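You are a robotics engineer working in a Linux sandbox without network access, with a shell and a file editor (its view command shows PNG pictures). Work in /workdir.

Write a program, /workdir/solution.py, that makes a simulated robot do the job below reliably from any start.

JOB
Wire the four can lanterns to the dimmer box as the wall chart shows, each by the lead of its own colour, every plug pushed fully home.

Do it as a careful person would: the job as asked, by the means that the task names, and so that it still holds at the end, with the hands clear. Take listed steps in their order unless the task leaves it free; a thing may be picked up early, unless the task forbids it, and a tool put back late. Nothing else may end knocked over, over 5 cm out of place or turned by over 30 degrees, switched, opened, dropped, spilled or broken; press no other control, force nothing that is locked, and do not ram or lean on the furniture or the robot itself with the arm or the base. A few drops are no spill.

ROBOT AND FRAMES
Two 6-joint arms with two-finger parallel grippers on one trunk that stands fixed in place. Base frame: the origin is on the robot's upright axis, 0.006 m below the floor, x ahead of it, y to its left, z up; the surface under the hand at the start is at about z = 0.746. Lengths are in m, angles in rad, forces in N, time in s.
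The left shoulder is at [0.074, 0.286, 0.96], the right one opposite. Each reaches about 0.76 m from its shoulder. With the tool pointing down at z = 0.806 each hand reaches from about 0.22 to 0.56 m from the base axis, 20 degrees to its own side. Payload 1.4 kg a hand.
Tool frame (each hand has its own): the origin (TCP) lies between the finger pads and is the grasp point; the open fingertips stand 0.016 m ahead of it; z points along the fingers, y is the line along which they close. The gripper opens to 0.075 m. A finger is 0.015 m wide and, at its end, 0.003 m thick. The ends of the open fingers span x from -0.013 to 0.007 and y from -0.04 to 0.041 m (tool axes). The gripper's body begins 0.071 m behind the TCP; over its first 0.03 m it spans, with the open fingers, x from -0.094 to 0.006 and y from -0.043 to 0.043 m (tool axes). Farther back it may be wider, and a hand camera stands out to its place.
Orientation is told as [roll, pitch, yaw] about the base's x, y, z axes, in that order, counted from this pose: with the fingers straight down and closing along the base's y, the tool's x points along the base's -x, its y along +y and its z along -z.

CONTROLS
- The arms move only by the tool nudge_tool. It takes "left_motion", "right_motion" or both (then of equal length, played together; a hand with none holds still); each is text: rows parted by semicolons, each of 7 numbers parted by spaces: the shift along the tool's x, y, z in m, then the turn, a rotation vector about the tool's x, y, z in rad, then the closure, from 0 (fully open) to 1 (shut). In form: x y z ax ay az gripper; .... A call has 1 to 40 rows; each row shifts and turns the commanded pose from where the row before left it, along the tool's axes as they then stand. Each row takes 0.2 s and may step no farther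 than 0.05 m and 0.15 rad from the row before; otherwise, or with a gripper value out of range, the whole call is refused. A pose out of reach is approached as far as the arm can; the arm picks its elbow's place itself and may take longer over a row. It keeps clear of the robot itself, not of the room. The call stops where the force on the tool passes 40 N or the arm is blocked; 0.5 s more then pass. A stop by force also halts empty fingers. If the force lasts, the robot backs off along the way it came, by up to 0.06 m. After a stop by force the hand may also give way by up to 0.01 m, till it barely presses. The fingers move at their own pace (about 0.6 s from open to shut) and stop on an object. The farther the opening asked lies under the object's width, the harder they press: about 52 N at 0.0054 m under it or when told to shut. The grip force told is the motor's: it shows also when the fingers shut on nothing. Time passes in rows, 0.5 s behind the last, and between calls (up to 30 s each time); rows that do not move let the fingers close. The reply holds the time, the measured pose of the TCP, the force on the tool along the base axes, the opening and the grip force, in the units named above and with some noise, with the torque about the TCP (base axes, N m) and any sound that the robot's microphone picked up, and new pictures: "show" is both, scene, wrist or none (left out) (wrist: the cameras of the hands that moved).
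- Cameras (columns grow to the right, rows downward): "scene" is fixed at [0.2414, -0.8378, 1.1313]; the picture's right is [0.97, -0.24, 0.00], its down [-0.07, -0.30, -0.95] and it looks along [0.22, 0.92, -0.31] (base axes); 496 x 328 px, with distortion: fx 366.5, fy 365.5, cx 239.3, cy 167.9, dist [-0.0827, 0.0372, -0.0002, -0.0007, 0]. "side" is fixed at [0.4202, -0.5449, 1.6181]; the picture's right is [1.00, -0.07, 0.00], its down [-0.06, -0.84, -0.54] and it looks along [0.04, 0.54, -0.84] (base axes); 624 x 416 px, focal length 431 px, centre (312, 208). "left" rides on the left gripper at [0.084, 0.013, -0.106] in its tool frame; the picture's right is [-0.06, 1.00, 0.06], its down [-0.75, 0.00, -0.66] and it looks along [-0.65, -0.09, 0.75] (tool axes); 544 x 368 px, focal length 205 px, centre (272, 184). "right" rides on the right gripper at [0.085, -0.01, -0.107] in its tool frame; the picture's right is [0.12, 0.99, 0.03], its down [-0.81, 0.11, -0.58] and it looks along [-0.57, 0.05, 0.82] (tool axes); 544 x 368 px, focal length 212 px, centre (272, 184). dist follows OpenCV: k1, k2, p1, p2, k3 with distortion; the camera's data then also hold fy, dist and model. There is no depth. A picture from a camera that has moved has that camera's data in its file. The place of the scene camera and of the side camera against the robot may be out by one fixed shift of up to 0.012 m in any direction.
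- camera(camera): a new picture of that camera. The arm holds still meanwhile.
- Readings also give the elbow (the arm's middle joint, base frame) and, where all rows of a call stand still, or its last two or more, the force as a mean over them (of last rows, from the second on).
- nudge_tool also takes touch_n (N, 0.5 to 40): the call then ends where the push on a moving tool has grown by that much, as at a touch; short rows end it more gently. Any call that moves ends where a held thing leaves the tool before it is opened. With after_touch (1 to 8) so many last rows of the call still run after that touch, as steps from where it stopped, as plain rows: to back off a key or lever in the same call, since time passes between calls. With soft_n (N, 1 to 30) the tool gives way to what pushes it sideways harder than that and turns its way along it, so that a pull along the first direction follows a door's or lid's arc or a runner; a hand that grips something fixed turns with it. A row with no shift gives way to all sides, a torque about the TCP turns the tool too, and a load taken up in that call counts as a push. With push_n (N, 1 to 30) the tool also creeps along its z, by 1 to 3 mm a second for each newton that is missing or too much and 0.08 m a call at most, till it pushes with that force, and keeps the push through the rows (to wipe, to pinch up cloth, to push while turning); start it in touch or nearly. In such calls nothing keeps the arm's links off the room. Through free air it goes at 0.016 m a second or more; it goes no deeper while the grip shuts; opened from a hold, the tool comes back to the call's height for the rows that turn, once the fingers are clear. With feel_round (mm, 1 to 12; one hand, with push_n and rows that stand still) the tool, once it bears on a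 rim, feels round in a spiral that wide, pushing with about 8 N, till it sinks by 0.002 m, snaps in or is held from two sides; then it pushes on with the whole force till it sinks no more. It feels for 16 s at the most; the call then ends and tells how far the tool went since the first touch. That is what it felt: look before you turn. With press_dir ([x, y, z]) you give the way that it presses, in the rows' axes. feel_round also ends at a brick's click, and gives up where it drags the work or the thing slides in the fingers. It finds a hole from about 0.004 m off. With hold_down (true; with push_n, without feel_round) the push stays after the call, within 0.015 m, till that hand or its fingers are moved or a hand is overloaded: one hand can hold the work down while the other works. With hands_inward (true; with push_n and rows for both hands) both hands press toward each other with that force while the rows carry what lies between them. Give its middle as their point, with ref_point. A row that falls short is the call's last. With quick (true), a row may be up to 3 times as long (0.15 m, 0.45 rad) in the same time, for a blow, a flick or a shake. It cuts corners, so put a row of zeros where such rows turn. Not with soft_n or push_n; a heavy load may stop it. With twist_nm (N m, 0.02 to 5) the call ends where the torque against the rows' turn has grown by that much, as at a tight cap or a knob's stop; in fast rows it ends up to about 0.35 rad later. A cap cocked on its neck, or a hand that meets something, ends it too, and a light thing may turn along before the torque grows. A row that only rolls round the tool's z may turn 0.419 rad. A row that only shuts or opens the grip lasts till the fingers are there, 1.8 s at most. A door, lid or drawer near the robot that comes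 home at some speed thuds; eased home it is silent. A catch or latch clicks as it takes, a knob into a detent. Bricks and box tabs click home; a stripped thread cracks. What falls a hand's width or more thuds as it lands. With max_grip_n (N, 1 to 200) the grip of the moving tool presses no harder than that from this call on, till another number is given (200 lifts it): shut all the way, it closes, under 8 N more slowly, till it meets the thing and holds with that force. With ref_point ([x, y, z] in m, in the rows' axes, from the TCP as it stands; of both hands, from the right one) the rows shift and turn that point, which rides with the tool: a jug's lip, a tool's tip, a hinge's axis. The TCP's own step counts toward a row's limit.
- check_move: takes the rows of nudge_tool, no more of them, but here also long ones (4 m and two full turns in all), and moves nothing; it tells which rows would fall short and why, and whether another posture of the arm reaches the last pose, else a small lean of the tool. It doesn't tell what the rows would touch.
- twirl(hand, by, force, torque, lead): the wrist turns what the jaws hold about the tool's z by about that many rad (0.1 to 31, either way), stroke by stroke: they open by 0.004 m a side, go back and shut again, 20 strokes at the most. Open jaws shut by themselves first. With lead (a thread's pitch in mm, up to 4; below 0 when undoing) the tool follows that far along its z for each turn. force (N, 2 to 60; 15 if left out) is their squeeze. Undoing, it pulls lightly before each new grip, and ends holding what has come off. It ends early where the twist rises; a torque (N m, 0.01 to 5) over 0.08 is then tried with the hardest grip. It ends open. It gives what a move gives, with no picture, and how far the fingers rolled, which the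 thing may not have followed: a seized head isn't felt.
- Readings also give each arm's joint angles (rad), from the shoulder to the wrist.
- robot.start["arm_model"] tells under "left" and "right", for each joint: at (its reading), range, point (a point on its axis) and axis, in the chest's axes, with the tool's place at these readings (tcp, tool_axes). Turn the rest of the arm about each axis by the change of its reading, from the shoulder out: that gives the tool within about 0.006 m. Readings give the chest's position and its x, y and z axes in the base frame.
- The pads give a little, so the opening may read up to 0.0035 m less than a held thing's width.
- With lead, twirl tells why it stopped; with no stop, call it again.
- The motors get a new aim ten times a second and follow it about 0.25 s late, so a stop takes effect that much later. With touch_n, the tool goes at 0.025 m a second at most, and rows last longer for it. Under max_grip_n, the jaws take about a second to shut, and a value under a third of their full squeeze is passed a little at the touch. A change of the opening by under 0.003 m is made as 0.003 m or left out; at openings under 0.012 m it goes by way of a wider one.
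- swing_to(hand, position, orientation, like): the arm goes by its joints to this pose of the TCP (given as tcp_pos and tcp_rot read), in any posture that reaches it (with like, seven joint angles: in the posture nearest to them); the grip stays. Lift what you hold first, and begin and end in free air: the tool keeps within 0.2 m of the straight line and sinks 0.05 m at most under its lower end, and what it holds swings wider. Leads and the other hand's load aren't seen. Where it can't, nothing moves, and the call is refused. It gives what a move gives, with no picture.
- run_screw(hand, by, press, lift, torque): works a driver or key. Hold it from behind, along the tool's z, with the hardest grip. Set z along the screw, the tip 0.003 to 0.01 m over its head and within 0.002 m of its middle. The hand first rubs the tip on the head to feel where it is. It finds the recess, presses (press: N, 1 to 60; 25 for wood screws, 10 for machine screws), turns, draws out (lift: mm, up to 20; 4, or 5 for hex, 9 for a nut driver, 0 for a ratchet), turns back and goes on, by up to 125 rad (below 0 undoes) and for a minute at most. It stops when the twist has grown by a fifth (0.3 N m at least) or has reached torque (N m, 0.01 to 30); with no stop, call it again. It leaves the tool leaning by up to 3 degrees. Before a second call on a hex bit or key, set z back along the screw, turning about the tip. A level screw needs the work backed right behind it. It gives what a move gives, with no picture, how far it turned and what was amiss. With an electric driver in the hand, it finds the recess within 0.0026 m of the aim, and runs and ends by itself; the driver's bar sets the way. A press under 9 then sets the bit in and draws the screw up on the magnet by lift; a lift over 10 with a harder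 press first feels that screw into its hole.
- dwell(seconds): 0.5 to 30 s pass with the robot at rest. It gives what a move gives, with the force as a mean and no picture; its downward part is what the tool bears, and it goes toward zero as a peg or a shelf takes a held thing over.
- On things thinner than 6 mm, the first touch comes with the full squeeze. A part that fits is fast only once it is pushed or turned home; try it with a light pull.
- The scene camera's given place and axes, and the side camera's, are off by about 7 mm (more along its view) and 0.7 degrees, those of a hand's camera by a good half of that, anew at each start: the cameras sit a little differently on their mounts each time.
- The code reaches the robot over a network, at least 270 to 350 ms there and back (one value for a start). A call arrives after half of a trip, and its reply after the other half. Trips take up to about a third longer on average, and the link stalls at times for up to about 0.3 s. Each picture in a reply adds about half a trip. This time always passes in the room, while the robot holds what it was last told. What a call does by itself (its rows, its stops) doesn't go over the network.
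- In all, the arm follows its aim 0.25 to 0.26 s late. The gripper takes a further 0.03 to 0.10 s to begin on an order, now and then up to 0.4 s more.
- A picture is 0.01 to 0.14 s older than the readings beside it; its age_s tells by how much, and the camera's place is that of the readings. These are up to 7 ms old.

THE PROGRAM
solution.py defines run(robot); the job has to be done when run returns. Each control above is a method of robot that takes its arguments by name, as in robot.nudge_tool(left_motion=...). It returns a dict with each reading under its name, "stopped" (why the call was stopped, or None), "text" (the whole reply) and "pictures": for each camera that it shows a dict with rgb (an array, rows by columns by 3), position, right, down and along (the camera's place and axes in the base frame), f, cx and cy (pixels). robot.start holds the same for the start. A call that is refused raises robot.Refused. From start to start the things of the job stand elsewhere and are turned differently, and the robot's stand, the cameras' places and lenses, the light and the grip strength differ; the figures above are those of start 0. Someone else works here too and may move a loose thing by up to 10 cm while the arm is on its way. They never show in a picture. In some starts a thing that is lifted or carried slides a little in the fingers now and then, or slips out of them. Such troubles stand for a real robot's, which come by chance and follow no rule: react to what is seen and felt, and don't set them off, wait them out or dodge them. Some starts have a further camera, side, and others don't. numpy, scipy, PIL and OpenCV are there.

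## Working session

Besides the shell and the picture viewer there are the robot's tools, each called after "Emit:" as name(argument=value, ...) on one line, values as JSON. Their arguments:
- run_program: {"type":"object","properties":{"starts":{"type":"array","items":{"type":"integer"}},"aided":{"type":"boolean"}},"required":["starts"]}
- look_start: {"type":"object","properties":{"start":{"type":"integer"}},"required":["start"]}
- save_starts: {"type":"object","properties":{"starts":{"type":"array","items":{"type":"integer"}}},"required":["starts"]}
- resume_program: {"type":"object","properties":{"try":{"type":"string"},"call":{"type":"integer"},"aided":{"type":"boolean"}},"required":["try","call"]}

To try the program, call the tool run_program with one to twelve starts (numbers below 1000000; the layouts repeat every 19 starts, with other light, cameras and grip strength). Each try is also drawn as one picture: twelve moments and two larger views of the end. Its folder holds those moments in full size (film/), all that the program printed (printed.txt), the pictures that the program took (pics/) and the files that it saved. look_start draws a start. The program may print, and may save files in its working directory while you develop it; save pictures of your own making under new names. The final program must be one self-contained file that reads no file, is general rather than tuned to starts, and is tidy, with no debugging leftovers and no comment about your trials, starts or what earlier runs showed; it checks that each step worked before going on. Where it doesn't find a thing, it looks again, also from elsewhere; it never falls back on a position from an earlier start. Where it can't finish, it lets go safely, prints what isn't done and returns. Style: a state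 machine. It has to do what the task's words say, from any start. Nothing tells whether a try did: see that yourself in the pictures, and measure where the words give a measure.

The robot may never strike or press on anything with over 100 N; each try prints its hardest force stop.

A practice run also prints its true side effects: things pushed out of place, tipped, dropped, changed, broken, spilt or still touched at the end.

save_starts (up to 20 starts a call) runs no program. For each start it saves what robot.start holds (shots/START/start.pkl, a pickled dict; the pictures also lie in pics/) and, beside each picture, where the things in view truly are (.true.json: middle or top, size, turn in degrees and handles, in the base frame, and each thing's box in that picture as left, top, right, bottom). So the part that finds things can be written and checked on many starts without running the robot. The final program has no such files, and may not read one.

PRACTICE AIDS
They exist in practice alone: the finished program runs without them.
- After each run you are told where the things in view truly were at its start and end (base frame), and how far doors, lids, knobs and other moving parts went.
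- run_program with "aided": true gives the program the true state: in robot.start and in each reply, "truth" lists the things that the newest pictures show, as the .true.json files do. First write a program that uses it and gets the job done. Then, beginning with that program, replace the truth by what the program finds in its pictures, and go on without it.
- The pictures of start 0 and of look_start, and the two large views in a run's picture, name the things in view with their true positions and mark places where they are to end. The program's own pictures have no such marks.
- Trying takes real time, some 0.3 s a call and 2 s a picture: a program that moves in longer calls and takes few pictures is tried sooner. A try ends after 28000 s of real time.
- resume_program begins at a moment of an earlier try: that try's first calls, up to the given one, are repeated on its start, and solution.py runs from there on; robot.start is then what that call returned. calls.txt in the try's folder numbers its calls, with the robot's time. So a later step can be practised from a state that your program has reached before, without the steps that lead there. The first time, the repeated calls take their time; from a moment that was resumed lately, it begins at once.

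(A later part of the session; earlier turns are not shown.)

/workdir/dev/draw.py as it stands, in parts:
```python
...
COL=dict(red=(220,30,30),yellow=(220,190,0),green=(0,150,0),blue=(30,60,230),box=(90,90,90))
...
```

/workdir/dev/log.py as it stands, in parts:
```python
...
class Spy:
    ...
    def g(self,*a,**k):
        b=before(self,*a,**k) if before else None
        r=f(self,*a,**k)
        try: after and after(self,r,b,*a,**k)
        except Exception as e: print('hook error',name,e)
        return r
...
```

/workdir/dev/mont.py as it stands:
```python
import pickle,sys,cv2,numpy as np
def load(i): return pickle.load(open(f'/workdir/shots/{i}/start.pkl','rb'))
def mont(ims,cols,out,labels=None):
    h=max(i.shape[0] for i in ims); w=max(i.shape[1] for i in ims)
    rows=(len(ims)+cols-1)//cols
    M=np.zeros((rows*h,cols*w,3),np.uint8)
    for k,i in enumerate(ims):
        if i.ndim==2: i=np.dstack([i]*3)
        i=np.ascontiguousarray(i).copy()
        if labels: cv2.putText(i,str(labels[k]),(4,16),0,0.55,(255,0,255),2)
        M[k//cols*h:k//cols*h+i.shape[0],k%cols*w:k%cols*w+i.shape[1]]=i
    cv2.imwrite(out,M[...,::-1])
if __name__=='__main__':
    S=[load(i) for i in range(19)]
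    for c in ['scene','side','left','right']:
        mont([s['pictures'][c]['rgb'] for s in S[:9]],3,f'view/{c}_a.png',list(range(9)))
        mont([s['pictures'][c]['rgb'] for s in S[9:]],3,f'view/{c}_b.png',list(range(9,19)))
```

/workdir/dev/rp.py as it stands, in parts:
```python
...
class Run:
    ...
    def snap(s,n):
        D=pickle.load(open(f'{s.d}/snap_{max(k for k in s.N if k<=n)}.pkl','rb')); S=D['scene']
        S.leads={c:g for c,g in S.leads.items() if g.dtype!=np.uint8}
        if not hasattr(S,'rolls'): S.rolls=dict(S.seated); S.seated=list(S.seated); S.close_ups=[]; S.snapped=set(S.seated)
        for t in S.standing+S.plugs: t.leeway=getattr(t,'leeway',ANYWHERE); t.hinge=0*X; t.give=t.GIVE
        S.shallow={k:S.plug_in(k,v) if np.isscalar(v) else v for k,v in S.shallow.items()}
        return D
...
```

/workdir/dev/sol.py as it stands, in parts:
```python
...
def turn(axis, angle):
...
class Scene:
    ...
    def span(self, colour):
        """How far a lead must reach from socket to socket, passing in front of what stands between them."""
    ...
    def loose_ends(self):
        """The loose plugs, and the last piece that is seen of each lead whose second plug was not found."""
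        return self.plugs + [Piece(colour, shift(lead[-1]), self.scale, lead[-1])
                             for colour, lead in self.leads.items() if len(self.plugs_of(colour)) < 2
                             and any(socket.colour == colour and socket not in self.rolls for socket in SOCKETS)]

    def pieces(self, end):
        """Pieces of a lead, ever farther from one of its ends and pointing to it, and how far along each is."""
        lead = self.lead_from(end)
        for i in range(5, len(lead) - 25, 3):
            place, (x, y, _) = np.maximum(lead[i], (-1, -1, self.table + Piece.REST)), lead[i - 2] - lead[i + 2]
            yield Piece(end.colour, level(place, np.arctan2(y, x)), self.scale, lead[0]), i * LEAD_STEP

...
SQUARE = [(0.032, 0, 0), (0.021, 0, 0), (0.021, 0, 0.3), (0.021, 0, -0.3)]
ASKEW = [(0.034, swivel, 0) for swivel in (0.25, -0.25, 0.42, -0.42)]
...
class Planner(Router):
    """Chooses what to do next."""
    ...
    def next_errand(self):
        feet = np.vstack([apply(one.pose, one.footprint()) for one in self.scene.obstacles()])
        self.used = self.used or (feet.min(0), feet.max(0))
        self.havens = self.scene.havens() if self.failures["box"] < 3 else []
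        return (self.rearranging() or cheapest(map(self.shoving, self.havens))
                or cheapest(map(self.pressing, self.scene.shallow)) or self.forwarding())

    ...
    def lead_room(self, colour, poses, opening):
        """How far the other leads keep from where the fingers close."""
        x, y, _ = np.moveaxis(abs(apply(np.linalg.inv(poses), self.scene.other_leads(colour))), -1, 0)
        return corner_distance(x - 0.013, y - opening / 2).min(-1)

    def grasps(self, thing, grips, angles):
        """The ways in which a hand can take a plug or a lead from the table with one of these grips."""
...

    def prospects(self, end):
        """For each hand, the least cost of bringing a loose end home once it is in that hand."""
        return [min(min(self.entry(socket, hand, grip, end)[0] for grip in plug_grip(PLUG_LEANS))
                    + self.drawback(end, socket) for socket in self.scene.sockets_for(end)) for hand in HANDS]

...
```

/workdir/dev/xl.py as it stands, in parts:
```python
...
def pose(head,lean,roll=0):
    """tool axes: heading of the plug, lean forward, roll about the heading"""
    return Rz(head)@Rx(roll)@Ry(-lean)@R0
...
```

```bash
cd /workdir && cat src/p4_scene.py
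```

```text
# ---------------------------------------------------------------- the scene, as the pictures tell it


class Plan:
    """A grid over the table top, seen from above."""

    LOW, HIGH = np.array([0.15, -0.62]), np.array([0.78, 0.62])

    def __init__(self, cell):
        x, y = np.mgrid[self.LOW[0]:self.HIGH[0]:cell, self.LOW[1]:self.HIGH[1]:cell]
        self.cell, self.spots = cell, np.dstack([x, y, 0 * x])

    def read(self, grid, points):
        return sample(grid, ((points[..., :2] - self.LOW) / self.cell)[..., ::-1])

    def cell_of(self, point):
        return length(self.spots - point).argmin()

    def ways_from(self, tolls, point):
        """The least cost of getting from a point to each cell, and the cell before it on that way."""
        cells, flat = np.arange(tolls.size).reshape(tolls.shape)[1:-1, 1:-1].ravel(), tolls.ravel()
        steps = np.array([(0, 1), (1, -1), (1, 0), (1, 1)])
        here, there = np.broadcast_arrays(cells[:, None], cells[:, None] + steps @ (tolls.shape[1], 1))
        costs = (flat[here] + flat[there]) / 2 * length(steps) * self.cell
        graph = sparse.csr_matrix((costs.ravel(), (here.ravel(), there.ravel())), (tolls.size, tolls.size))
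        return sparse.csgraph.dijkstra(graph, directed=False, indices=self.cell_of(point), return_predecessors=True)

    def way(self, tolls, point, cell):
        """The cells along the cheapest way from a point to a cell."""
        (_, before), cells = self.ways_from(tolls, point), [cell]
        while before[cells[-1]] >= 0:
            cells.append(before[cells[-1]])
        return cells[::-1]

    def steps(self, cells):
        return np.diff(ndimage.gaussian_filter1d(self.spots.reshape(-1, 3)[cells], 3, axis=0, mode="nearest"), axis=0)

    def way_by(self, tolls, ends, cell):
        """The smoothest way from one end to a cell and, if there are two ends, on by another way to the second."""
        loops = []
        for first, second in itertools.permutations(ends, 2):
            out, used = self.way(tolls, first, cell), np.zeros(tolls.shape)
            used.flat[out] = 1
            loops.append(out + self.way(tolls + 4 * widen(used, 2), second, cell)[-2::-1])
        return min(loops or [self.way(tolls, ends[0], cell)],
                   key=lambda cells: (np.diff(self.steps(cells), axis=0) ** 2).sum())

    def thread(self, tolls, seen, ends, long):
        """The cells along a lead this long. If the way between its ends is shorter, it goes by the farthest seen."""
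        direct = self.way(tolls, ends[0], self.cell_of(ends[-1]))
        if length(self.steps(direct)).sum() < 0.8 * long:
            far = np.array([length(self.spots - end).ravel() for end in ends])
            costs = sum(self.ways_from(tolls, end)[0].clip(0, 99) for end in ends)
            for doubt in np.array([0.06, 0.12, 0.18]) * len(ends):
                gains = seen.ravel() * (far.min(0) > 0.045) * (far.sum(0) - doubt * costs)
                cells = self.way_by(tolls, ends, gains.argmax())
                if gains.max() > 0 and length(self.steps(cells)).sum() < 1.05 * long:
                    return cells
        return direct

    def blend(self, views, images, hiddens, height):
        """The images laid on a level plane, each counting the more the nearer and steeper it looks."""
        spots, total, weights = (self.spots + height * Z).astype(np.float32), 0, 0.02
        for view, image, hidden in zip(views, images, hiddens):
            pixels, above = view.project(spots), max(view.eye[2] - height, 0)
            weight = sample(~hidden, pixels) * (0.1 * above / length(spots - view.eye) ** 3) ** 1.5
            total, weights = total + sample(image, pixels) * weight[..., None], weights + weight[..., None]
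        return total / weights


class Socket(NamedTuple):
    colour: str
    on_box: bool

    @property
    def mate(self):
        """The socket for the other end of the same lead."""
        return Socket(self.colour, not self.on_box)


SOCKETS = [Socket(colour, on_box) for colour in COLOURS for on_box in (False, True)]
LEAD_LENGTH, LEAD_STEP = 0.415, 0.004
SHORT, LOOSE = 0.0045, 0.012  # from what gap on a plug is not home even if it has snapped in, and not in at all
COCKED = 0.3  # from what slant on it is not home


class Scene:
    """Where everything is, and how each arm's readings differ from the truth."""

    def __init__(self, table):
        self.table, self.scale, self.chart = table, 1.0, {}
        self.rolls = {}  # the sockets that have been given their plugs, and how each plug was rolled
        self.seated = []  # those that still hold them
        self.snapped = set()  # those in which they were heard to snap in
        self.shallow = {}  # those whose plugs are not home, and these plugs
        self.offsets = {hand: np.zeros(6) for hand in HANDS}
        self.skews = {hand: np.zeros(3) for hand in HANDS}
        self.mounts, self.lanterns, self.box, self.plugs = {}, {}, None, []
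        self.leads = {}  # points along each lead, from one plug to the other
        self.close_ups = []  # near views of plugs, since which nothing has been moved

    @property
    def standing(self):
        return [*([self.box] if self.box else []), *self.lanterns.values()]

    @property
    def pending(self):
        return [socket for socket in SOCKETS if socket not in self.seated]

    @property
    def undone(self):
        return [*self.pending, *self.shallow]

    def sockets_for(self, thing):
        return [socket for socket in self.pending if socket.colour == thing.colour]

    def holder(self, socket):
        return self.box if socket.on_box else self.lanterns[socket.colour]

    def socket_pose(self, socket):
        return self.holder(socket).socket(self.chart[socket.colour])

    def plug_in(self, socket, gap=0.0):
        """The plug as it sits in this socket, so far short of home. It may hang askew about its pin."""
        pose = self.socket_pose(socket) @ shift(((Plug.PIN - Plug.TIP) * self.scale - gap) * X)
        plug = Plug(socket.colour, pose @ turn("x", wrap(4 * self.rolls.get(socket, 0)) / 4), self.scale)
        plug.hinge, plug.known, plug.leeway, plug.give = 0.02 * X, pose, (0.003, 0.12), (0.0008, 0.25)
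        plug.rest, plug.up = plug.place[2] - self.table, plug.pose[:3, 2]
        return plug

    def obstacles(self, *without):
        """Everything on the table, but for these things and the plugs in these sockets."""
        seated = [self.plug_in(one) for one in self.seated if one not in without and self.holder(one) not in without]
        return [thing for thing in self.standing + self.plugs + seated if thing not in without]

    def with_lantern(self, colour, pose):
        """The scene as it would be with a lantern elsewhere, or without it."""
        other = copy.copy(self)
        other.lanterns = {key: one for key, one in self.lanterns.items() if key != colour}
        if pose is not None:
            other.lanterns[colour] = Lantern(colour, pose, self.scale)
        return other

    def span(self, colour):
        """How far a lead must reach from socket to socket, passing in front of what stands between them."""
        ends = np.array([apply(self.socket_pose(Socket(colour, end)), -0.05 * X)[:2] for end in (False, True)])
        right, left = ends[np.argsort(ends[:, 1])]
        feet = np.vstack([apply(one.pose, one.footprint(0.004))[:, :2] for one in self.standing])
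        front = np.interp(feet[:, 1], (right[1], left[1]), (right[0], left[0]), -1, -1)
        hull = cv2.convexHull(np.float32([*ends, *feet[feet[:, 0] < front]]))
        return cv2.arcLength(hull, True) - length(left - right)

    def havens(self):
        """Where the box's top must go for its feet to be off the leads under it; nothing if it is clear of them."""
        depth, width = np.multiply(Box.SOLIDS[0][:2], self.scale)
        x, y, _ = apply(np.linalg.inv(self.box.pose), self.other_leads(None)).T
        deep = (x + depth)[(abs(y) < width + 0.002) & (x < depth)].max(initial=0)
        return [] if deep < 0.004 or self.rolls else [Box("box", self.box.pose @ shift((deep + 0.032) * X), self.scale)]

    def plugs_of(self, colour):
        return [one for one in self.obstacles() if isinstance(one, Plug) and one.colour == colour]

    def lead_from(self, thing):
        """The points of a thing's lead, beginning at its own end."""
        lead = self.leads[thing.colour]
        return min(lead, lead[::-1], key=lambda points: length(points[0] - thing.end))

    def other_leads(self, colour):
        return np.vstack([9 * X] + [lead for other, lead in self.leads.items() if other != colour])

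    def leads_behind(self, places):
        """How many leads pass behind each of these places."""
        return np.sum([((abs(lead[:, 1] - places[..., 1:2]) < 0.02) & (lead[:, 0] > places[..., :1])).any(-1)
                       for lead in self.leads.values()], 0)

    def loose_ends(self):
        """The loose plugs, and the last piece that is seen of each lead whose second plug was not found."""
        return self.plugs + [Piece(colour, shift(lead[-1]), self.scale, lead[-1])
                             for colour, lead in self.leads.items() if len(self.plugs_of(colour)) < 2
                             and any(socket.colour == colour and socket not in self.rolls for socket in SOCKETS)]

    def pieces(self, end):
        """Pieces of a lead, ever farther from one of its ends and pointing to it, and how far along each is."""
        lead = self.lead_from(end)
        for i in range(5, len(lead) - 25, 3):
            place, (x, y, _) = np.maximum(lead[i], (-1, -1, self.table + Piece.REST)), lead[i - 2] - lead[i + 2]
            yield Piece(end.colour, level(place, np.arctan2(y, x)), self.scale, lead[0]), i * LEAD_STEP

    def drape(self, plug, pose):
        """How a lead would about lie if this plug of it were brought to a pose."""
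        lead = self.lead_from(plug)
        start, ways = apply(pose, -Plug.TAIL * X), np.array([-pose[:3, 0], unit(lead[-8:][0] - lead[-1])])
        t = np.linspace(0, 1, int(LEAD_LENGTH / LEAD_STEP))[:, None]
        for first, second in np.arange(0.05, 0.35, 0.02)[:, None, None] * ways:
            curve = start + (lead[-1] - start) * t * t * (3 - 2 * t) + 3 * t * (1 - t) * ((1 - t) * first + t * second)
            if length(np.diff(curve, axis=0)).sum() > LEAD_LENGTH * self.scale:
                break
        return curve

    def set_camera(self, view):
        view.mount = spin(self.skews[view.hand], 0.014 * Z) @ self.mounts[view.hand]
        view.tool, view.pivots, view.axes = chain(view.hand, view.joints + self.offsets[view.hand] + view.play)
        view.pose = view.tool @ view.mount
        return view

    def hidden(self, view, thing=None):
        """The pixels in which the thing, or else the table, is covered by the hand, by what stands or by a lead."""
        nearer, covered = self.standing, view.robot_mask()
        if isinstance(thing, Plug):
            sight = np.linspace(view.eye, thing.place, 60)[:-3]
            nearer = [other for other in nearer if other.distance(sight).min() < 0.01]
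            covered |= view.coloured & ~widen(view.masks[thing.colour], 1)
        elif thing:
            far = length(thing.place - view.eye)
            nearer = [one for one in nearer if one.colour != thing.colour and length(one.place - view.eye) < far]
        return covered | widen(view.cover(hull for other in nearer for hull in other.hulls()), 1)

    def adjust(self, sightings, calibrate=False, play=0.004, rounds=4):
        """Fits the things, and if asked the arms, the table and the scale too, to the sightings."""
        views, things = [list(dict.fromkeys(part)) for part in zip(*[(s.view, s.thing) for s in sightings])]
        blocks, size = {}, 0
        for key, count in [(key, 6) for key in views + things] + [(hand, 9) for hand in HANDS] + [("room", 2)]:
            blocks[key], size = slice(size, size + count), size + count
        free = size if calibrate else size - 20
        for _ in range(rounds):
            rows, errors = [], []

            def expect(key, error, noise):
                rows.append(np.zeros((len(error), size)))
                rows[-1][:, blocks[key]] = np.diag(1 / np.broadcast_to(noise, len(error)))
                errors.append(np.divide(error, noise))

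            for s in sightings:
                world, error = apply(s.thing.frame, s.points), s.errors()
                depth, across = s.view.depth(world)[:, None], s.normals @ s.view.pose[:3, :2].T
                aside = (across * (world - s.view.eye)).sum(1, keepdims=True)
                pull = s.view.focal / depth * (across - aside / depth * s.view.pose[:3, 2])
                joints = -np.einsum("ijk,ik->ij", np.cross(s.view.axes, world[:, None] - s.view.pivots), pull)
                skew = -np.cross(world - apply(s.view.tool, 0.014 * Z), pull) @ s.view.tool[:3, :3]
                row = np.zeros((len(error), size))
                row[:, blocks[s.thing]] = np.hstack([pull, np.cross(world - s.thing.pivot, pull)])
                row[:, blocks[s.view]] = joints
                row[:, blocks[s.view.hand]] = np.hstack([joints, skew])
                row[:, -1] = (pull * (world - s.thing.place)).sum(1)
                weight = 1 / np.hypot(s.noise, error / 2)
                rows.append(row * weight[:, None])
                errors.append(error * weight)
            for thing in things:
                expect(thing, *thing.doubt(self.table))
                rows[-1][2, -2] = -1 / thing.give[0]
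            for view in views:
                expect(view, -view.play, play)
            for hand in HANDS:
                expect(hand, -np.r_[self.offsets[hand], self.skews[hand]], np.repeat([0.015, 0.035, 0.006], 3))
            expect("room", [0, 1 - self.scale], [0.01, 0.03])

            step = np.zeros(size)
            matrix = np.vstack(rows)[:, :free]
            step[:free] = np.linalg.solve(matrix.T @ matrix, matrix.T @ np.concatenate(errors))
            self.table, self.scale = self.table + step[-2], self.scale + step[-1]
            for hand in HANDS:
                self.offsets[hand] += step[blocks[hand]][:6]
                self.skews[hand] += step[blocks[hand]][6:]
            for thing in things:
                move = step[blocks[thing]]
                thing.pose, thing.scale = shift(move[:3]) @ spin(move[3:], thing.pivot) @ thing.pose, self.scale
            for view in views:
                view.play += step[blocks[view]]
                self.set_camera(view)

    def sightings(self, views, things, reach):
        return [s for view in views for thing in things for s in thing.sightings(view, reach, self.hidden(view, thing))]

    def refine(self, views, things, reaches, **options):
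        """Looks for the things' edges and marks ever more narrowly, fits them, and tells what was seen."""
        for reach in reaches:
            sightings = self.sightings(views, things, reach)
< truncated lines 278-314 >
...          contrast = np.minimum(np.percentile(ring - face, 30, axis=1), 2 * (ring - hole).mean(1))
            facing = -(unit(view.eye - rings[:, 0]) * frames[:, :3, 0]).sum(1)
            uncovered = sample(clear, pixels).mean(1) > 0.85
            ring_score += uncovered * (facing - 0.25).clip(0) * (contrast - 0.08).clip(-0.08)
            if Socket(lantern.colour, False) in self.rolls:
                plugged = sample(shown & view.masks[lantern.colour], view.project(plugs)).mean(1)
                ring_score += 0.3 * (facing > 0) * plugged ** 2
            pixels = view.project(edges)
            across = unit(view.project(edges + alongs * 0.001) - pixels)[..., ::-1] * (1.5, -1.5)
            eyes = apply(np.linalg.inv(frames), view.eye)[:, None] - points - 0.0315 * Z
            seen = np.einsum("jkl,ijl->ijk", normals, eyes).max(2) > 0
            seen &= (sample(clear, pixels) > 0.9) & view.inside(pixels)
            steps = abs(sample(light, pixels + across) - sample(light, pixels - across))
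            edge_score += (seen * steps.clip(0, 0.3)).sum(1)
            edge_count += seen.sum(1)
        edge_score /= edge_count
        return level(lantern.place, headings[np.argmax(ring_score + edge_score / (edge_score.max() + 1e-6))])

    def spot_box(self, views):
        """The box's pose, found by the row of digits on its top; None if they are not seen."""
        plan = Plan(0.002)
        ink = [1 - view.grey / (ndimage.grey_closing(view.grey, 9) + 1) for view in views]
        hiddens = [view.robot_mask() | widen(view.coloured, 3) for view in views]
        picture = plan.blend(views, [one[..., None] for one in ink], hiddens, self.table + Box.HEIGHT * self.scale)
        picture = picture[..., 0].astype(np.float32)
        spots, best, pose = (plan.spots[:81, :81] - plan.spots[40, 40]) / self.scale, 0.4, None
        shade = np.prod([digit_print(n, ((2.5 - n) * Box.PITCH - spots[..., 1]) / 0.0238, spots[..., 0] / 0.0238)
                         for n in STROKES], 0)
        strip = (abs(spots[..., 0]) < 0.02) & (abs(spots[..., 1]) < 0.075)
        print_ = ndimage.gaussian_filter(1 - shade, 0.8)
        print_ = unit(((print_ - print_[strip].mean()) * strip).ravel()).reshape(strip.shape)
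        for heading in np.radians(np.arange(-111, 112, 3)):
            pixels = (apply(turn("z", -heading), spots * self.scale) / plan.cell + 40)[..., 1::-1]
            turned, flat = sample(print_, pixels), sample(strip, pixels)
            match, mean, power = (cv2.filter2D(image, -1, kernel) for image, kernel in
                                  ((picture, turned), (picture, flat), (picture ** 2, flat)))
            likeness = match / np.sqrt((power - mean ** 2 / flat.sum()).clip(0) + 0.5)
            if likeness.max() > best:
                best, place = likeness.max(), plan.spots.reshape(-1, 3)[likeness.argmax()] + self.table * Z
                pose = level(place, heading) @ shift(0.0289 * self.scale * X)
        return pose

    def spot_plugs(self, views):
        """Finds the plugs that lie on the table."""
        plan = Plan(0.001)
        images = [np.dstack([view.masks[colour] for colour in COLOURS]) for view in views]
        coloured = [one.hulls()[-1] for one in (*self.lanterns.values(), *map(self.plug_in, self.seated))]
        hiddens = [self.hidden(view) | widen(view.cover(coloured), 4) for view in views]
        maps = plan.blend(views, images, hiddens, self.table + Plug.REST)
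        maps /= 1 - 0.8 * (maps.sum(2, keepdims=True) - maps)
        inner = [(x, y, 0) for x in np.linspace(-0.01, 0.01, 5) for y in (-0.0035, 0, 0.0035)]
        outer = [(x, y, 0) for x in np.linspace(-0.022, 0.014, 7) for y in (-0.011, 0.011)]
        tail = np.outer(np.linspace(-0.018, -0.03, 5), X)
        tries = level(np.array(list(itertools.product(*[np.arange(-3, 4) * 0.0015] * 2, [0])))[:, None],
                      np.radians(np.arange(0, 360, 6))).reshape(-1, 4, 4)
        self.plugs = []
        for colour, grid in zip(COLOURS, np.moveaxis(maps, 2, 0)):
            grid = np.ascontiguousarray(grid, np.float32)
            mass, found = cv2.GaussianBlur(grid, (0, 0), 6), []
            for place in plan.spots[(mass > 0.42) & (mass == ndimage.maximum_filter(mass, 25))]:
                poses = shift(place + (self.table + Plug.REST) * Z) @ tries
                body, beside, behind, ahead = (plan.read(grid, apply(poses, part)).mean(1)
                                               for part in (inner, outer, tail, -tail))
                scores = body - 0.6 * beside + 0.3 * (behind - ahead)
                found.append((scores.max(), Plug(colour, poses[scores.argmax()], self.scale)))
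            found.sort(key=lambda one: -one[0])
            loose = sum(socket.colour == colour for socket in self.pending)
            self.plugs += [plug for score, plug in found[:loose] if score > 0.6]
        self.refine(views, self.standing + self.plugs, (0.005, 0.003))
        for plug in self.plugs:
            if sum(plug.sense(view, self.hidden(view, plug)) for view in views + self.close_ups) < Plug.REVERSED:
                plug.pose = plug.pose @ turn("z", np.pi)

    def trace_leads(self, views):
        """Follows each lead from plug to plug, or as far as it is seen, along where the views agree on it."""
        plan, heights = Plan(0.003), np.arange(0.002, 0.08, 0.006)
        spots, total, weights = np.float32(plan.spots + np.outer(self.table + heights, Z)[:, None, None]), 6, 2
        for view in views:
            traces, pixels = np.dstack(list(view.traces())), view.project(spots)
            cans = widen(view.cover(one.hulls()[1] for one in self.lanterns.values()), 4)
            gaps = ndimage.distance_transform_edt(~traces | cans[..., None], (1, 1, 9))
            gaps = np.minimum(gaps, np.where(self.hidden(view) | traces.any(2), 3, 5)[..., None])
            weight = sample(~view.robot_mask(), pixels)[..., None] / length(spots - view.eye)[..., None] ** 2
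            total, weights = total + sample(gaps, pixels) * weight, weights + weight
        covered = np.min([one.distance(spots[0]) for one in self.standing], 0) < 0
        self.leads = {}
        for colour, misfit in zip(COLOURS, np.moveaxis(total / weights, 3, 0) + 4 * heights[:, None, None]):
            ends = [plug.end * (1, 1, 0) for plug in self.plugs_of(colour)]
            if not ends:
                continue
            handled = any(socket.colour == colour for socket in self.rolls)
            tolls = 1 + misfit.min(0) ** 2 + 2 * handled * covered
            cells = plan.thread(tolls, misfit.min(0) < 1.3, ends, (LEAD_LENGTH + 0.04 * (len(ends) < 2)) * self.scale)
            levels = ndimage.median_filter(misfit.argmin(0).ravel()[cells], 9)
            way = ndimage.gaussian_filter1d(spots.reshape(len(heights), -1, 3)[levels, cells], 2, axis=0)
            along = np.cumsum(length(np.diff(way[:, :2], axis=0, prepend=way[:1, :2])))
            self.leads[colour] = np.transpose([np.interp(np.arange(0, along[-1] + LEAD_STEP, LEAD_STEP), along, part)
                                               for part in way.T])

    def survey(self, views):
        """Calibrates the arms and finds everything from scratch. Tells whether all that stands was found."""
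        for view in views:
            self.set_camera(view)
        for _ in range(2):
            sightings = [self.spot_lantern(colour, views) for colour in COLOURS]
            if not all(sightings):
                return False
            self.adjust(sum(sightings, []), calibrate=True, rounds=8)
        self.lanterns = {some[0].thing.colour: some[0].thing for some in sightings}
        self.refine(views, self.lanterns.values(), (0.012, 0.006), calibrate=True)
        pose = self.spot_box(views)
        if pose is None:
            return False
        self.box = Box("box", pose, self.scale)
        for colour, can in self.lanterns.items():
            self.lanterns[colour] = Lantern(colour, self.faced(can, views, 0.02), self.scale)
        self.refine(views, self.standing, (0.006,), calibrate=True)
        self.spot_plugs(views)
        return self.box.confirmed(self.refine(views, self.standing + self.plugs, (0.006, 0.004), calibrate=True))

    def track(self, views, loose, reaches=(0.01, 0.004), **options):
        """Fits new views to what stands, letting the loose things shift a little, and tells what was seen."""
        for thing in self.standing:
            thing.expect(NEARBY if thing in loose else UNMOVED)
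        return self.refine(views, self.standing, reaches, **options)

    def orient(self, views):
        """Fits new views roughly to what stands, however far the arm's play has put them off."""
        self.track(views, [], (0.025, 0.015), play=0.01)

    def follow_plug(self, view, plug):
        """Fits a plug to a close view of it. Tells whether it is seen there."""
        shifts = np.array(list(itertools.product(*[np.arange(-8, 9) * 0.0025] * 2, [0])))
        body = apply(shift(shifts) @ plug.frame, np.vstack([CORNERS * Plug.HALF * part for part in (0.3, 0.75)]))
        fill = sample(view.masks[plug.colour] & ~self.hidden(view), view.project(body)).mean(1)
        if plug in self.plugs:
            plug.pose = shift(shifts[np.argmax(fill - 2 * np.sqrt(length(shifts)))]) @ plug.pose
        plug.expect(NEARBY)
        self.close_ups.append(view)
        sightings = self.refine([view], [*self.standing, plug], (0.008, 0.004, 0.002))
        return len(plug.agreed(sightings)) >= 6 and not plug.missing(sightings, 0, 0.4)

    def support(self, views, thing, pose):
        """How well the views agree with a thing and its plugs if it is fitted from this pose on, and where it ends."""
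        thing.pose = pose
        for _ in range(2):
            self.track(views, [thing])
        parts = [thing, *(self.plug_in(socket) for socket in self.rolls if self.holder(socket) is thing)]
        sightings = self.sightings(views, parts, 0.004)
        return sum(len(part.agreed(sightings)) for part in parts) - sum(s.missed for s in sightings) / 2, thing.pose

    def other_pose(self, views, thing, lost):
        """Where a thing that is lost may stand instead, and which way a lantern may face."""
        if thing is self.box:
            return self.spot_box(views) if lost else None
        for found in self.spot_lantern(thing.colour, views)[:1] if lost else ():
            self.refine(views, [found.thing], (0.02, 0.012, 0.006), play=0.002)
            thing = Can(thing.colour, level(found.thing.place, thing.heading), self.scale)
        return self.faced(thing, views, 0.1)

    def update(self, views):
        """Follows what stands in new views, finding it anew if need be. Tells whether all is seen where it was."""
        before = np.array([thing.pose for thing in self.standing])
        self.orient(views)
        sightings = self.track(views, self.standing)
        lost = [thing for thing in self.standing if not thing.confirmed(sightings)]
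        for thing, known in zip(self.standing, before):
            other = self.other_pose(views, thing, thing in lost)
            others = [other] if other is not None and apart(other, thing.pose, 0.01, 0.15) else []
            if others or apart(known, thing.pose, 0.003, 0.04):
                fits = [self.support(views, thing, pose) for pose in (thing.pose, *others)]
                _, thing.pose = max(fits, key=lambda fit: fit[0])
        return not (lost or apart(before, [thing.pose for thing in self.standing], 0.015, 0.12).any())

    def check_plugs(self, views):
        """Finds out which plugs are still in their sockets. One is home if it has snapped in and is seen to be so."""
        plugs = {socket: self.plug_in(socket, SHORT * (socket not in self.snapped)) for socket in self.rolls}
        sightings = self.refine(views, [*self.standing, *plugs.values()], (0.012, 0.007, 0.003))
        self.seated, self.shallow = [], {}
        for socket, plug in plugs.items():
            inward = self.socket_pose(socket)[:3, 0]
            gap, slant = (self.plug_in(socket).pivot - plug.pivot) @ inward, length(plug.pose[:3, 0] - inward)
            if gap < LOOSE and not plug.missing(sightings, 13, 0.3):
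                self.seated.append(socket)
                if gap > SHORT or slant > COCKED or socket not in self.snapped:
                    self.shallow[socket] = plug

    def held_plug(self, view, colour, expected):
        """How much higher and more pitched than expected the held plug is; None if it is not there."""
        frame = view.tool @ expected
        eye = apply(np.linalg.inv(frame), view.eye)
        heights = np.arange(-0.03, 0.03, 0.0002)
        rises, pitches = np.mgrid[-0.008:0.008:0.0002, -0.4:0.4:0.01]
        poses = shift(rises[..., None] * Z) @ turn("y", pitches)
        corners = apply(poses, list(itertools.product((-1, 1), [0], (-1, 1))) * Plug.HALF * self.scale) - eye
        outline = eye[2] - eye[0] * corners[..., 2] / corners[..., 0]
        score = -0.4 * np.log1p((pitches / 0.05) ** 2) - 0.2 * np.log1p((rises / 0.002) ** 2)
        can = view.cover(self.lanterns[colour].hulls()[1:])
        for side, edge, half, share in ((1, outline.max(-1), 0.003, 50), (-1, outline.min(-1), 0.005, 75)):
            columns = np.linspace(-half, half, 11) + side * Plug.HALF[0] * eye[1] / abs(eye[0])
            pixels = view.project(apply(frame, heights[:, None, None] * Z + columns[:, None] * Y))
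            light = np.log(sample(view.image, pixels) + 12)
            tinge = np.tanh(sample(view.tinge(colour), pixels).clip(0) / 0.15)
            sharp = length(np.roll(light, 2, 0) - np.roll(light, -2, 0))
            ending = np.roll(tinge, 9 * side, 0) - np.roll(tinge, -9 * side, 0)
            evidence = sharp / (ndimage.maximum_filter(sharp, (13, 1)) + 0.06) * (0.8 + 1.2 * ending)
            evidence[sample(can, pixels) > 0] = 1.3
            score += np.interp(edge, heights, np.percentile(evidence, share, axis=1))
        best = np.unravel_index(score.argmax(), score.shape)
        tail = apply(frame @ poses[best], CORNERS * (0.003, 0.002, 0.002) - 0.017 * X)
        shown, covered = view.tinge(colour) > 0.7 * HUES[colour][2], widen(view.coloured & ~view.masks[colour], 2)
        there = sample(shown | covered | view.coloured, view.project(tail)).mean() > 0.6
        return (rises[best], pitches[best]) if there else None

    def socket_seen(self, view, socket, before):
        """The shift of a socket's mouth from where its holder's model has it; the one before if it is covered."""
        holder, pose = self.holder(socket), self.socket_pose(socket)
        mark = holder.marks(self.chart[socket.colour])[0]
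        pixel, likeness = view.find_mark(mark, holder.frame, 0.003, self.hidden(view, holder) | widen(view.coloured, 1))
        if likeness < 0.72:
            return before
        ray = view.rays(pixel)
        return view.eye + ray * ((place_of(pose) - view.eye) @ pose[:3, 0]) / (ray @ pose[:3, 0]) - place_of(pose)
```

```bash
cd /workdir && grep -n "" runs/072_start1153/out.txt | sed -n '/\[517\]/,$p' | cut -c1-260 | tail -70; cat dev/pics.py | head -40
```

```text
237:[517] t1437 r2010 choose
238: => 517 left red piece [499  59] -150 -> ([400.0, 220.0], -88) cost 4.80 lean 0.35 hd -0 roll 0.0 open 0.032
239:[517] t1437 r2010 pick
240:    shut [522] [0.3] w 0.0022
241:[523] t1453 r2028 lay
242:LAY: something holds the left hand back
243:[524] t1456 r2036 recover
244:[526] t1458 r2041 lower
245:[527] t1460 r2046 let_go
246:[530] t1464 r2058 withdraw
247:[540] t1485 r2069 look
248:    gaps 6 yL 1.0 yB -5.2 bL 2.6 bB -5.3 rB -5.8 gL 3.5 gB -12.5
249:    update 12 ['box [ 16.6 -16.1] -5'] False
250:    gaps 12 yL 0.3 yB 1.2 bL 0.9 bB 1.9 rB 2.4 gL 1.0 gB 0.9
251:[568] t1575 r2151 choose
252:[568] t1575 r2152 look
253:    gaps 6 yL 0.8 yB -5.3 bL 2.8 bB -7.0 rB -9.4 gL 3.7 gB -13.6
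254:    update 12 ['box [ 18.2 -16.6] -5'] False
255:    gaps 12 yL 0.3 yB 1.3 bL 0.9 bB 1.6 rB 2.1 gL 0.9 gB 0.8
256:[596] t1670 r2235 choose
257:[596] t1670 r2235 look
258:    gaps 6 yL 1.0 yB -20.6 bL 2.7 bB -58.8 rB -96.4 gL 3.0 gB -134.5
259:    shallow 6 ['yB -20.6 [-57.1  -1.7]', 'bB -58.8 [-56.5  -9.3]', 'rB -96.4 [-56.3  -5.3]', 'gB -134.5 [-57.    1.7]']
260:    update 12 ['box [175.7 -14.1] -94'] False
261:    gaps 12 yL 0.4 yB 1.7 bL 0.8 bB 1.6 rB 2.6 gL 1.0 gB 0.9
262:[624] t1766 r2319 choose
263:[624] t1766 r2319 finish
264:Not done: the red lead is not home in the lantern.
"""pics.py run k1 k2 ... : fitted pictures"""
from rp import *
from draw import draw
import sys
ims=[];N=[]
for a in sys.argv[1:]:
    if 'start' in a: R=Run(a); continue
    if a[0]=='m': ims.append(cv2.resize(draw(R.snap(int(a[1:]))['scene'])[40:],(381,258))); N.append(a); continue
    k=min(k for k in R.M if k>=int(a)); S=R.snap(k)['scene']; v=R.view(k,S); S.track([v],[],(.025,.015),play=.01); sg=S.track([v],[]); ims.append(full(v,S,z=.7)); N.append(k)
mont(ims,4,'../view/a.png',N)
```

View /workdir/runs/072_start1153/film.png

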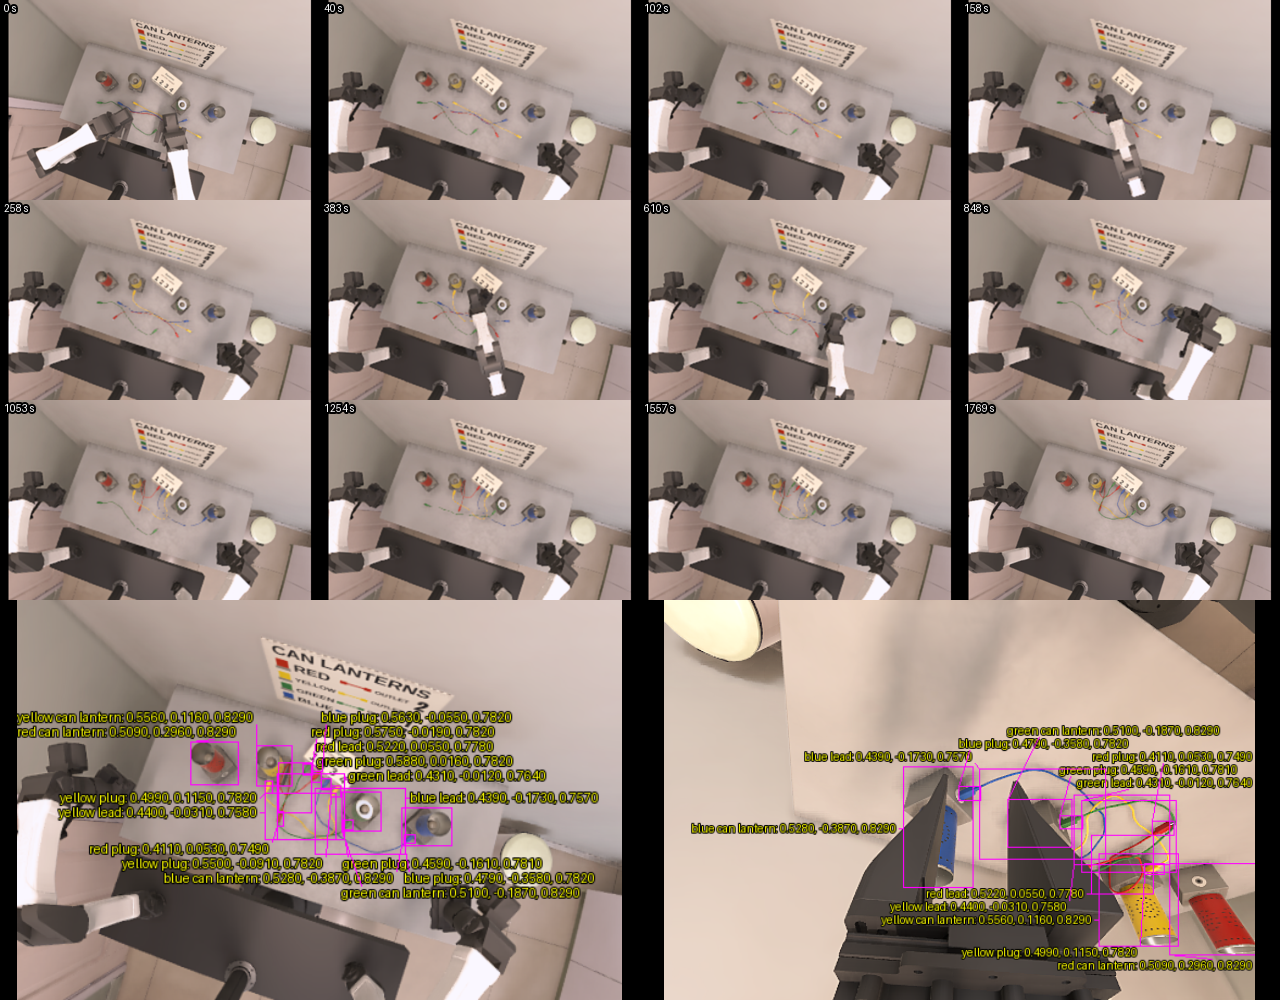

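```bash
cd /workdir/dev && python3 pics.py 072_start1153 m393 m423 m451 m517 m568 m596 m624 520 && cp ../view/a.png ../view/b.png; ls ../runs/072_start1153/pics | tail -32 | tr '\n' ' '; cat crop.py
```

```text
645_right.json 645_right.png 648_left.json 648_left.png 651_left.json 651_left.png 653_left.json 653_left.png 658_right.json 658_right.png 660_right.json 660_right.png 662_right.json 662_right.png 664_left.json 664_left.png 666_left.json 666_left.png 668_left.json 668_left.png 670_left.json 670_left.png 672_left.json 672_left.png 674_left.json 674_left.png 678_right.json 678_right.png 680_right.json 680_right.png 682_right.json 682_right.png """crop.py run x y z half n... : crops of raw pictures around a world point"""
import sys,glob,json,cv2,numpy as np
from mont import mont
d='/workdir/runs/'+sys.argv[1]; P=np.array(sys.argv[2:5],float); half=float(sys.argv[5]); ims=[];N=[]
for n in sys.argv[6:]:
    f=glob.glob(f'{d}/pics/{int(n):03d}_*.png')[0]; J=json.load(open(f[:-4]+'.json')); im=cv2.imread(f)[...,::-1]
    v=P-J['position']; z=v@J['along']; c=np.array([J['cx']+J['f']*(v@J['right'])/z,J['cy']+J['f']*(v@J['down'])/z]); w=max(half*J['f']/z,25); s=150/w
    ims.append(cv2.warpAffine(im,np.array([[-s,0,150+s*c[0]],[0,-s,150+s*c[1]]]),(300,300),flags=cv2.INTER_CUBIC)); N.append(n)
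mont(ims,5,'/workdir/view/a.png',N)
```

View /workdir/view/b.png

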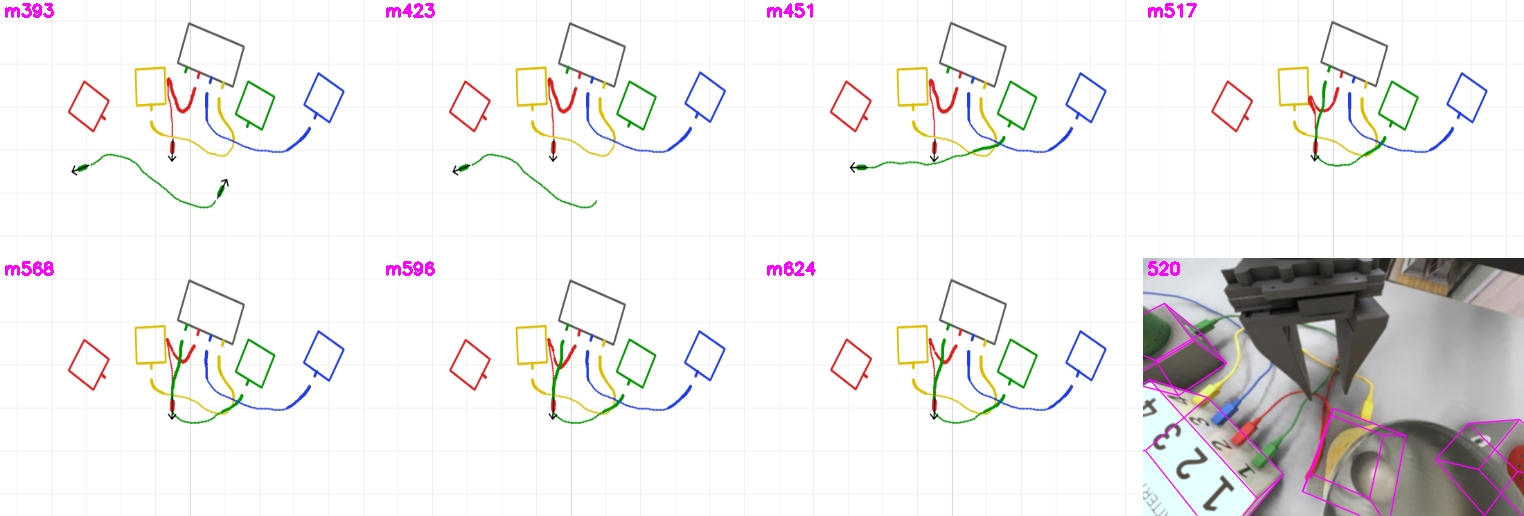

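```bash
cd /workdir/dev && python3 crop.py 072_start1153 0.48 0.05 0.76 0.14 648 651 658 660 664 666 668 670 672 674 678 680 682 && cp ../view/a.png ../view/b.png
cat > t_dead2.py <<'E'
from rp import *
from draw import draw,COL
import sys
R=Run(sys.argv[1]); I=[]
for n in map(int,sys.argv[2:]):
    sn=R.snap(n); S=sn['scene']; P=sn.get('planner') or Planner(S); P.scene=S
    print(n,{k:v for k,v in P.failures.items() if v})
    e=P.next_errand(); print(e and (e.hand,str(e.thing),e.thing.place*1000,e.cost,e.socket,e.opening))
    for x in S.loose_ends():
        print(x,x.place*1000,np.degrees(x.heading),'prospects',P.prospects(x),'span',S.span(x.colour))
        if isinstance(x,Plug):
            print('free',[(o,s,round(float(P.lead_room(x.colour,x.pose@turn('z',s),o))*1000,1)) for o,s,t in SQUARE+ASKEW])
        print([(round(al*1000),round(float(P.lead_room(p.colour,p.pose,.021))*1000),[round(float(g.cost),2) for g in P.grasps(p,P.ANY_GRIPS,SQUARE[:2])[:1]]) for p,al in S.pieces(x)])
E
python3 t_dead2.py 072_start1153 517 568 624
```

```text
Traceback (most recent call last):
  File "/workdir/dev/t_dead2.py", line 6, in <module>
    sn=R.snap(n); S=sn['scene']; P=sn.get('planner') or Planner(S); P.scene=S
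                                                                    ^^^^^^^
AttributeError: 'dict' object has no attribute 'scene' and no __dict__ for setting new attributes
```

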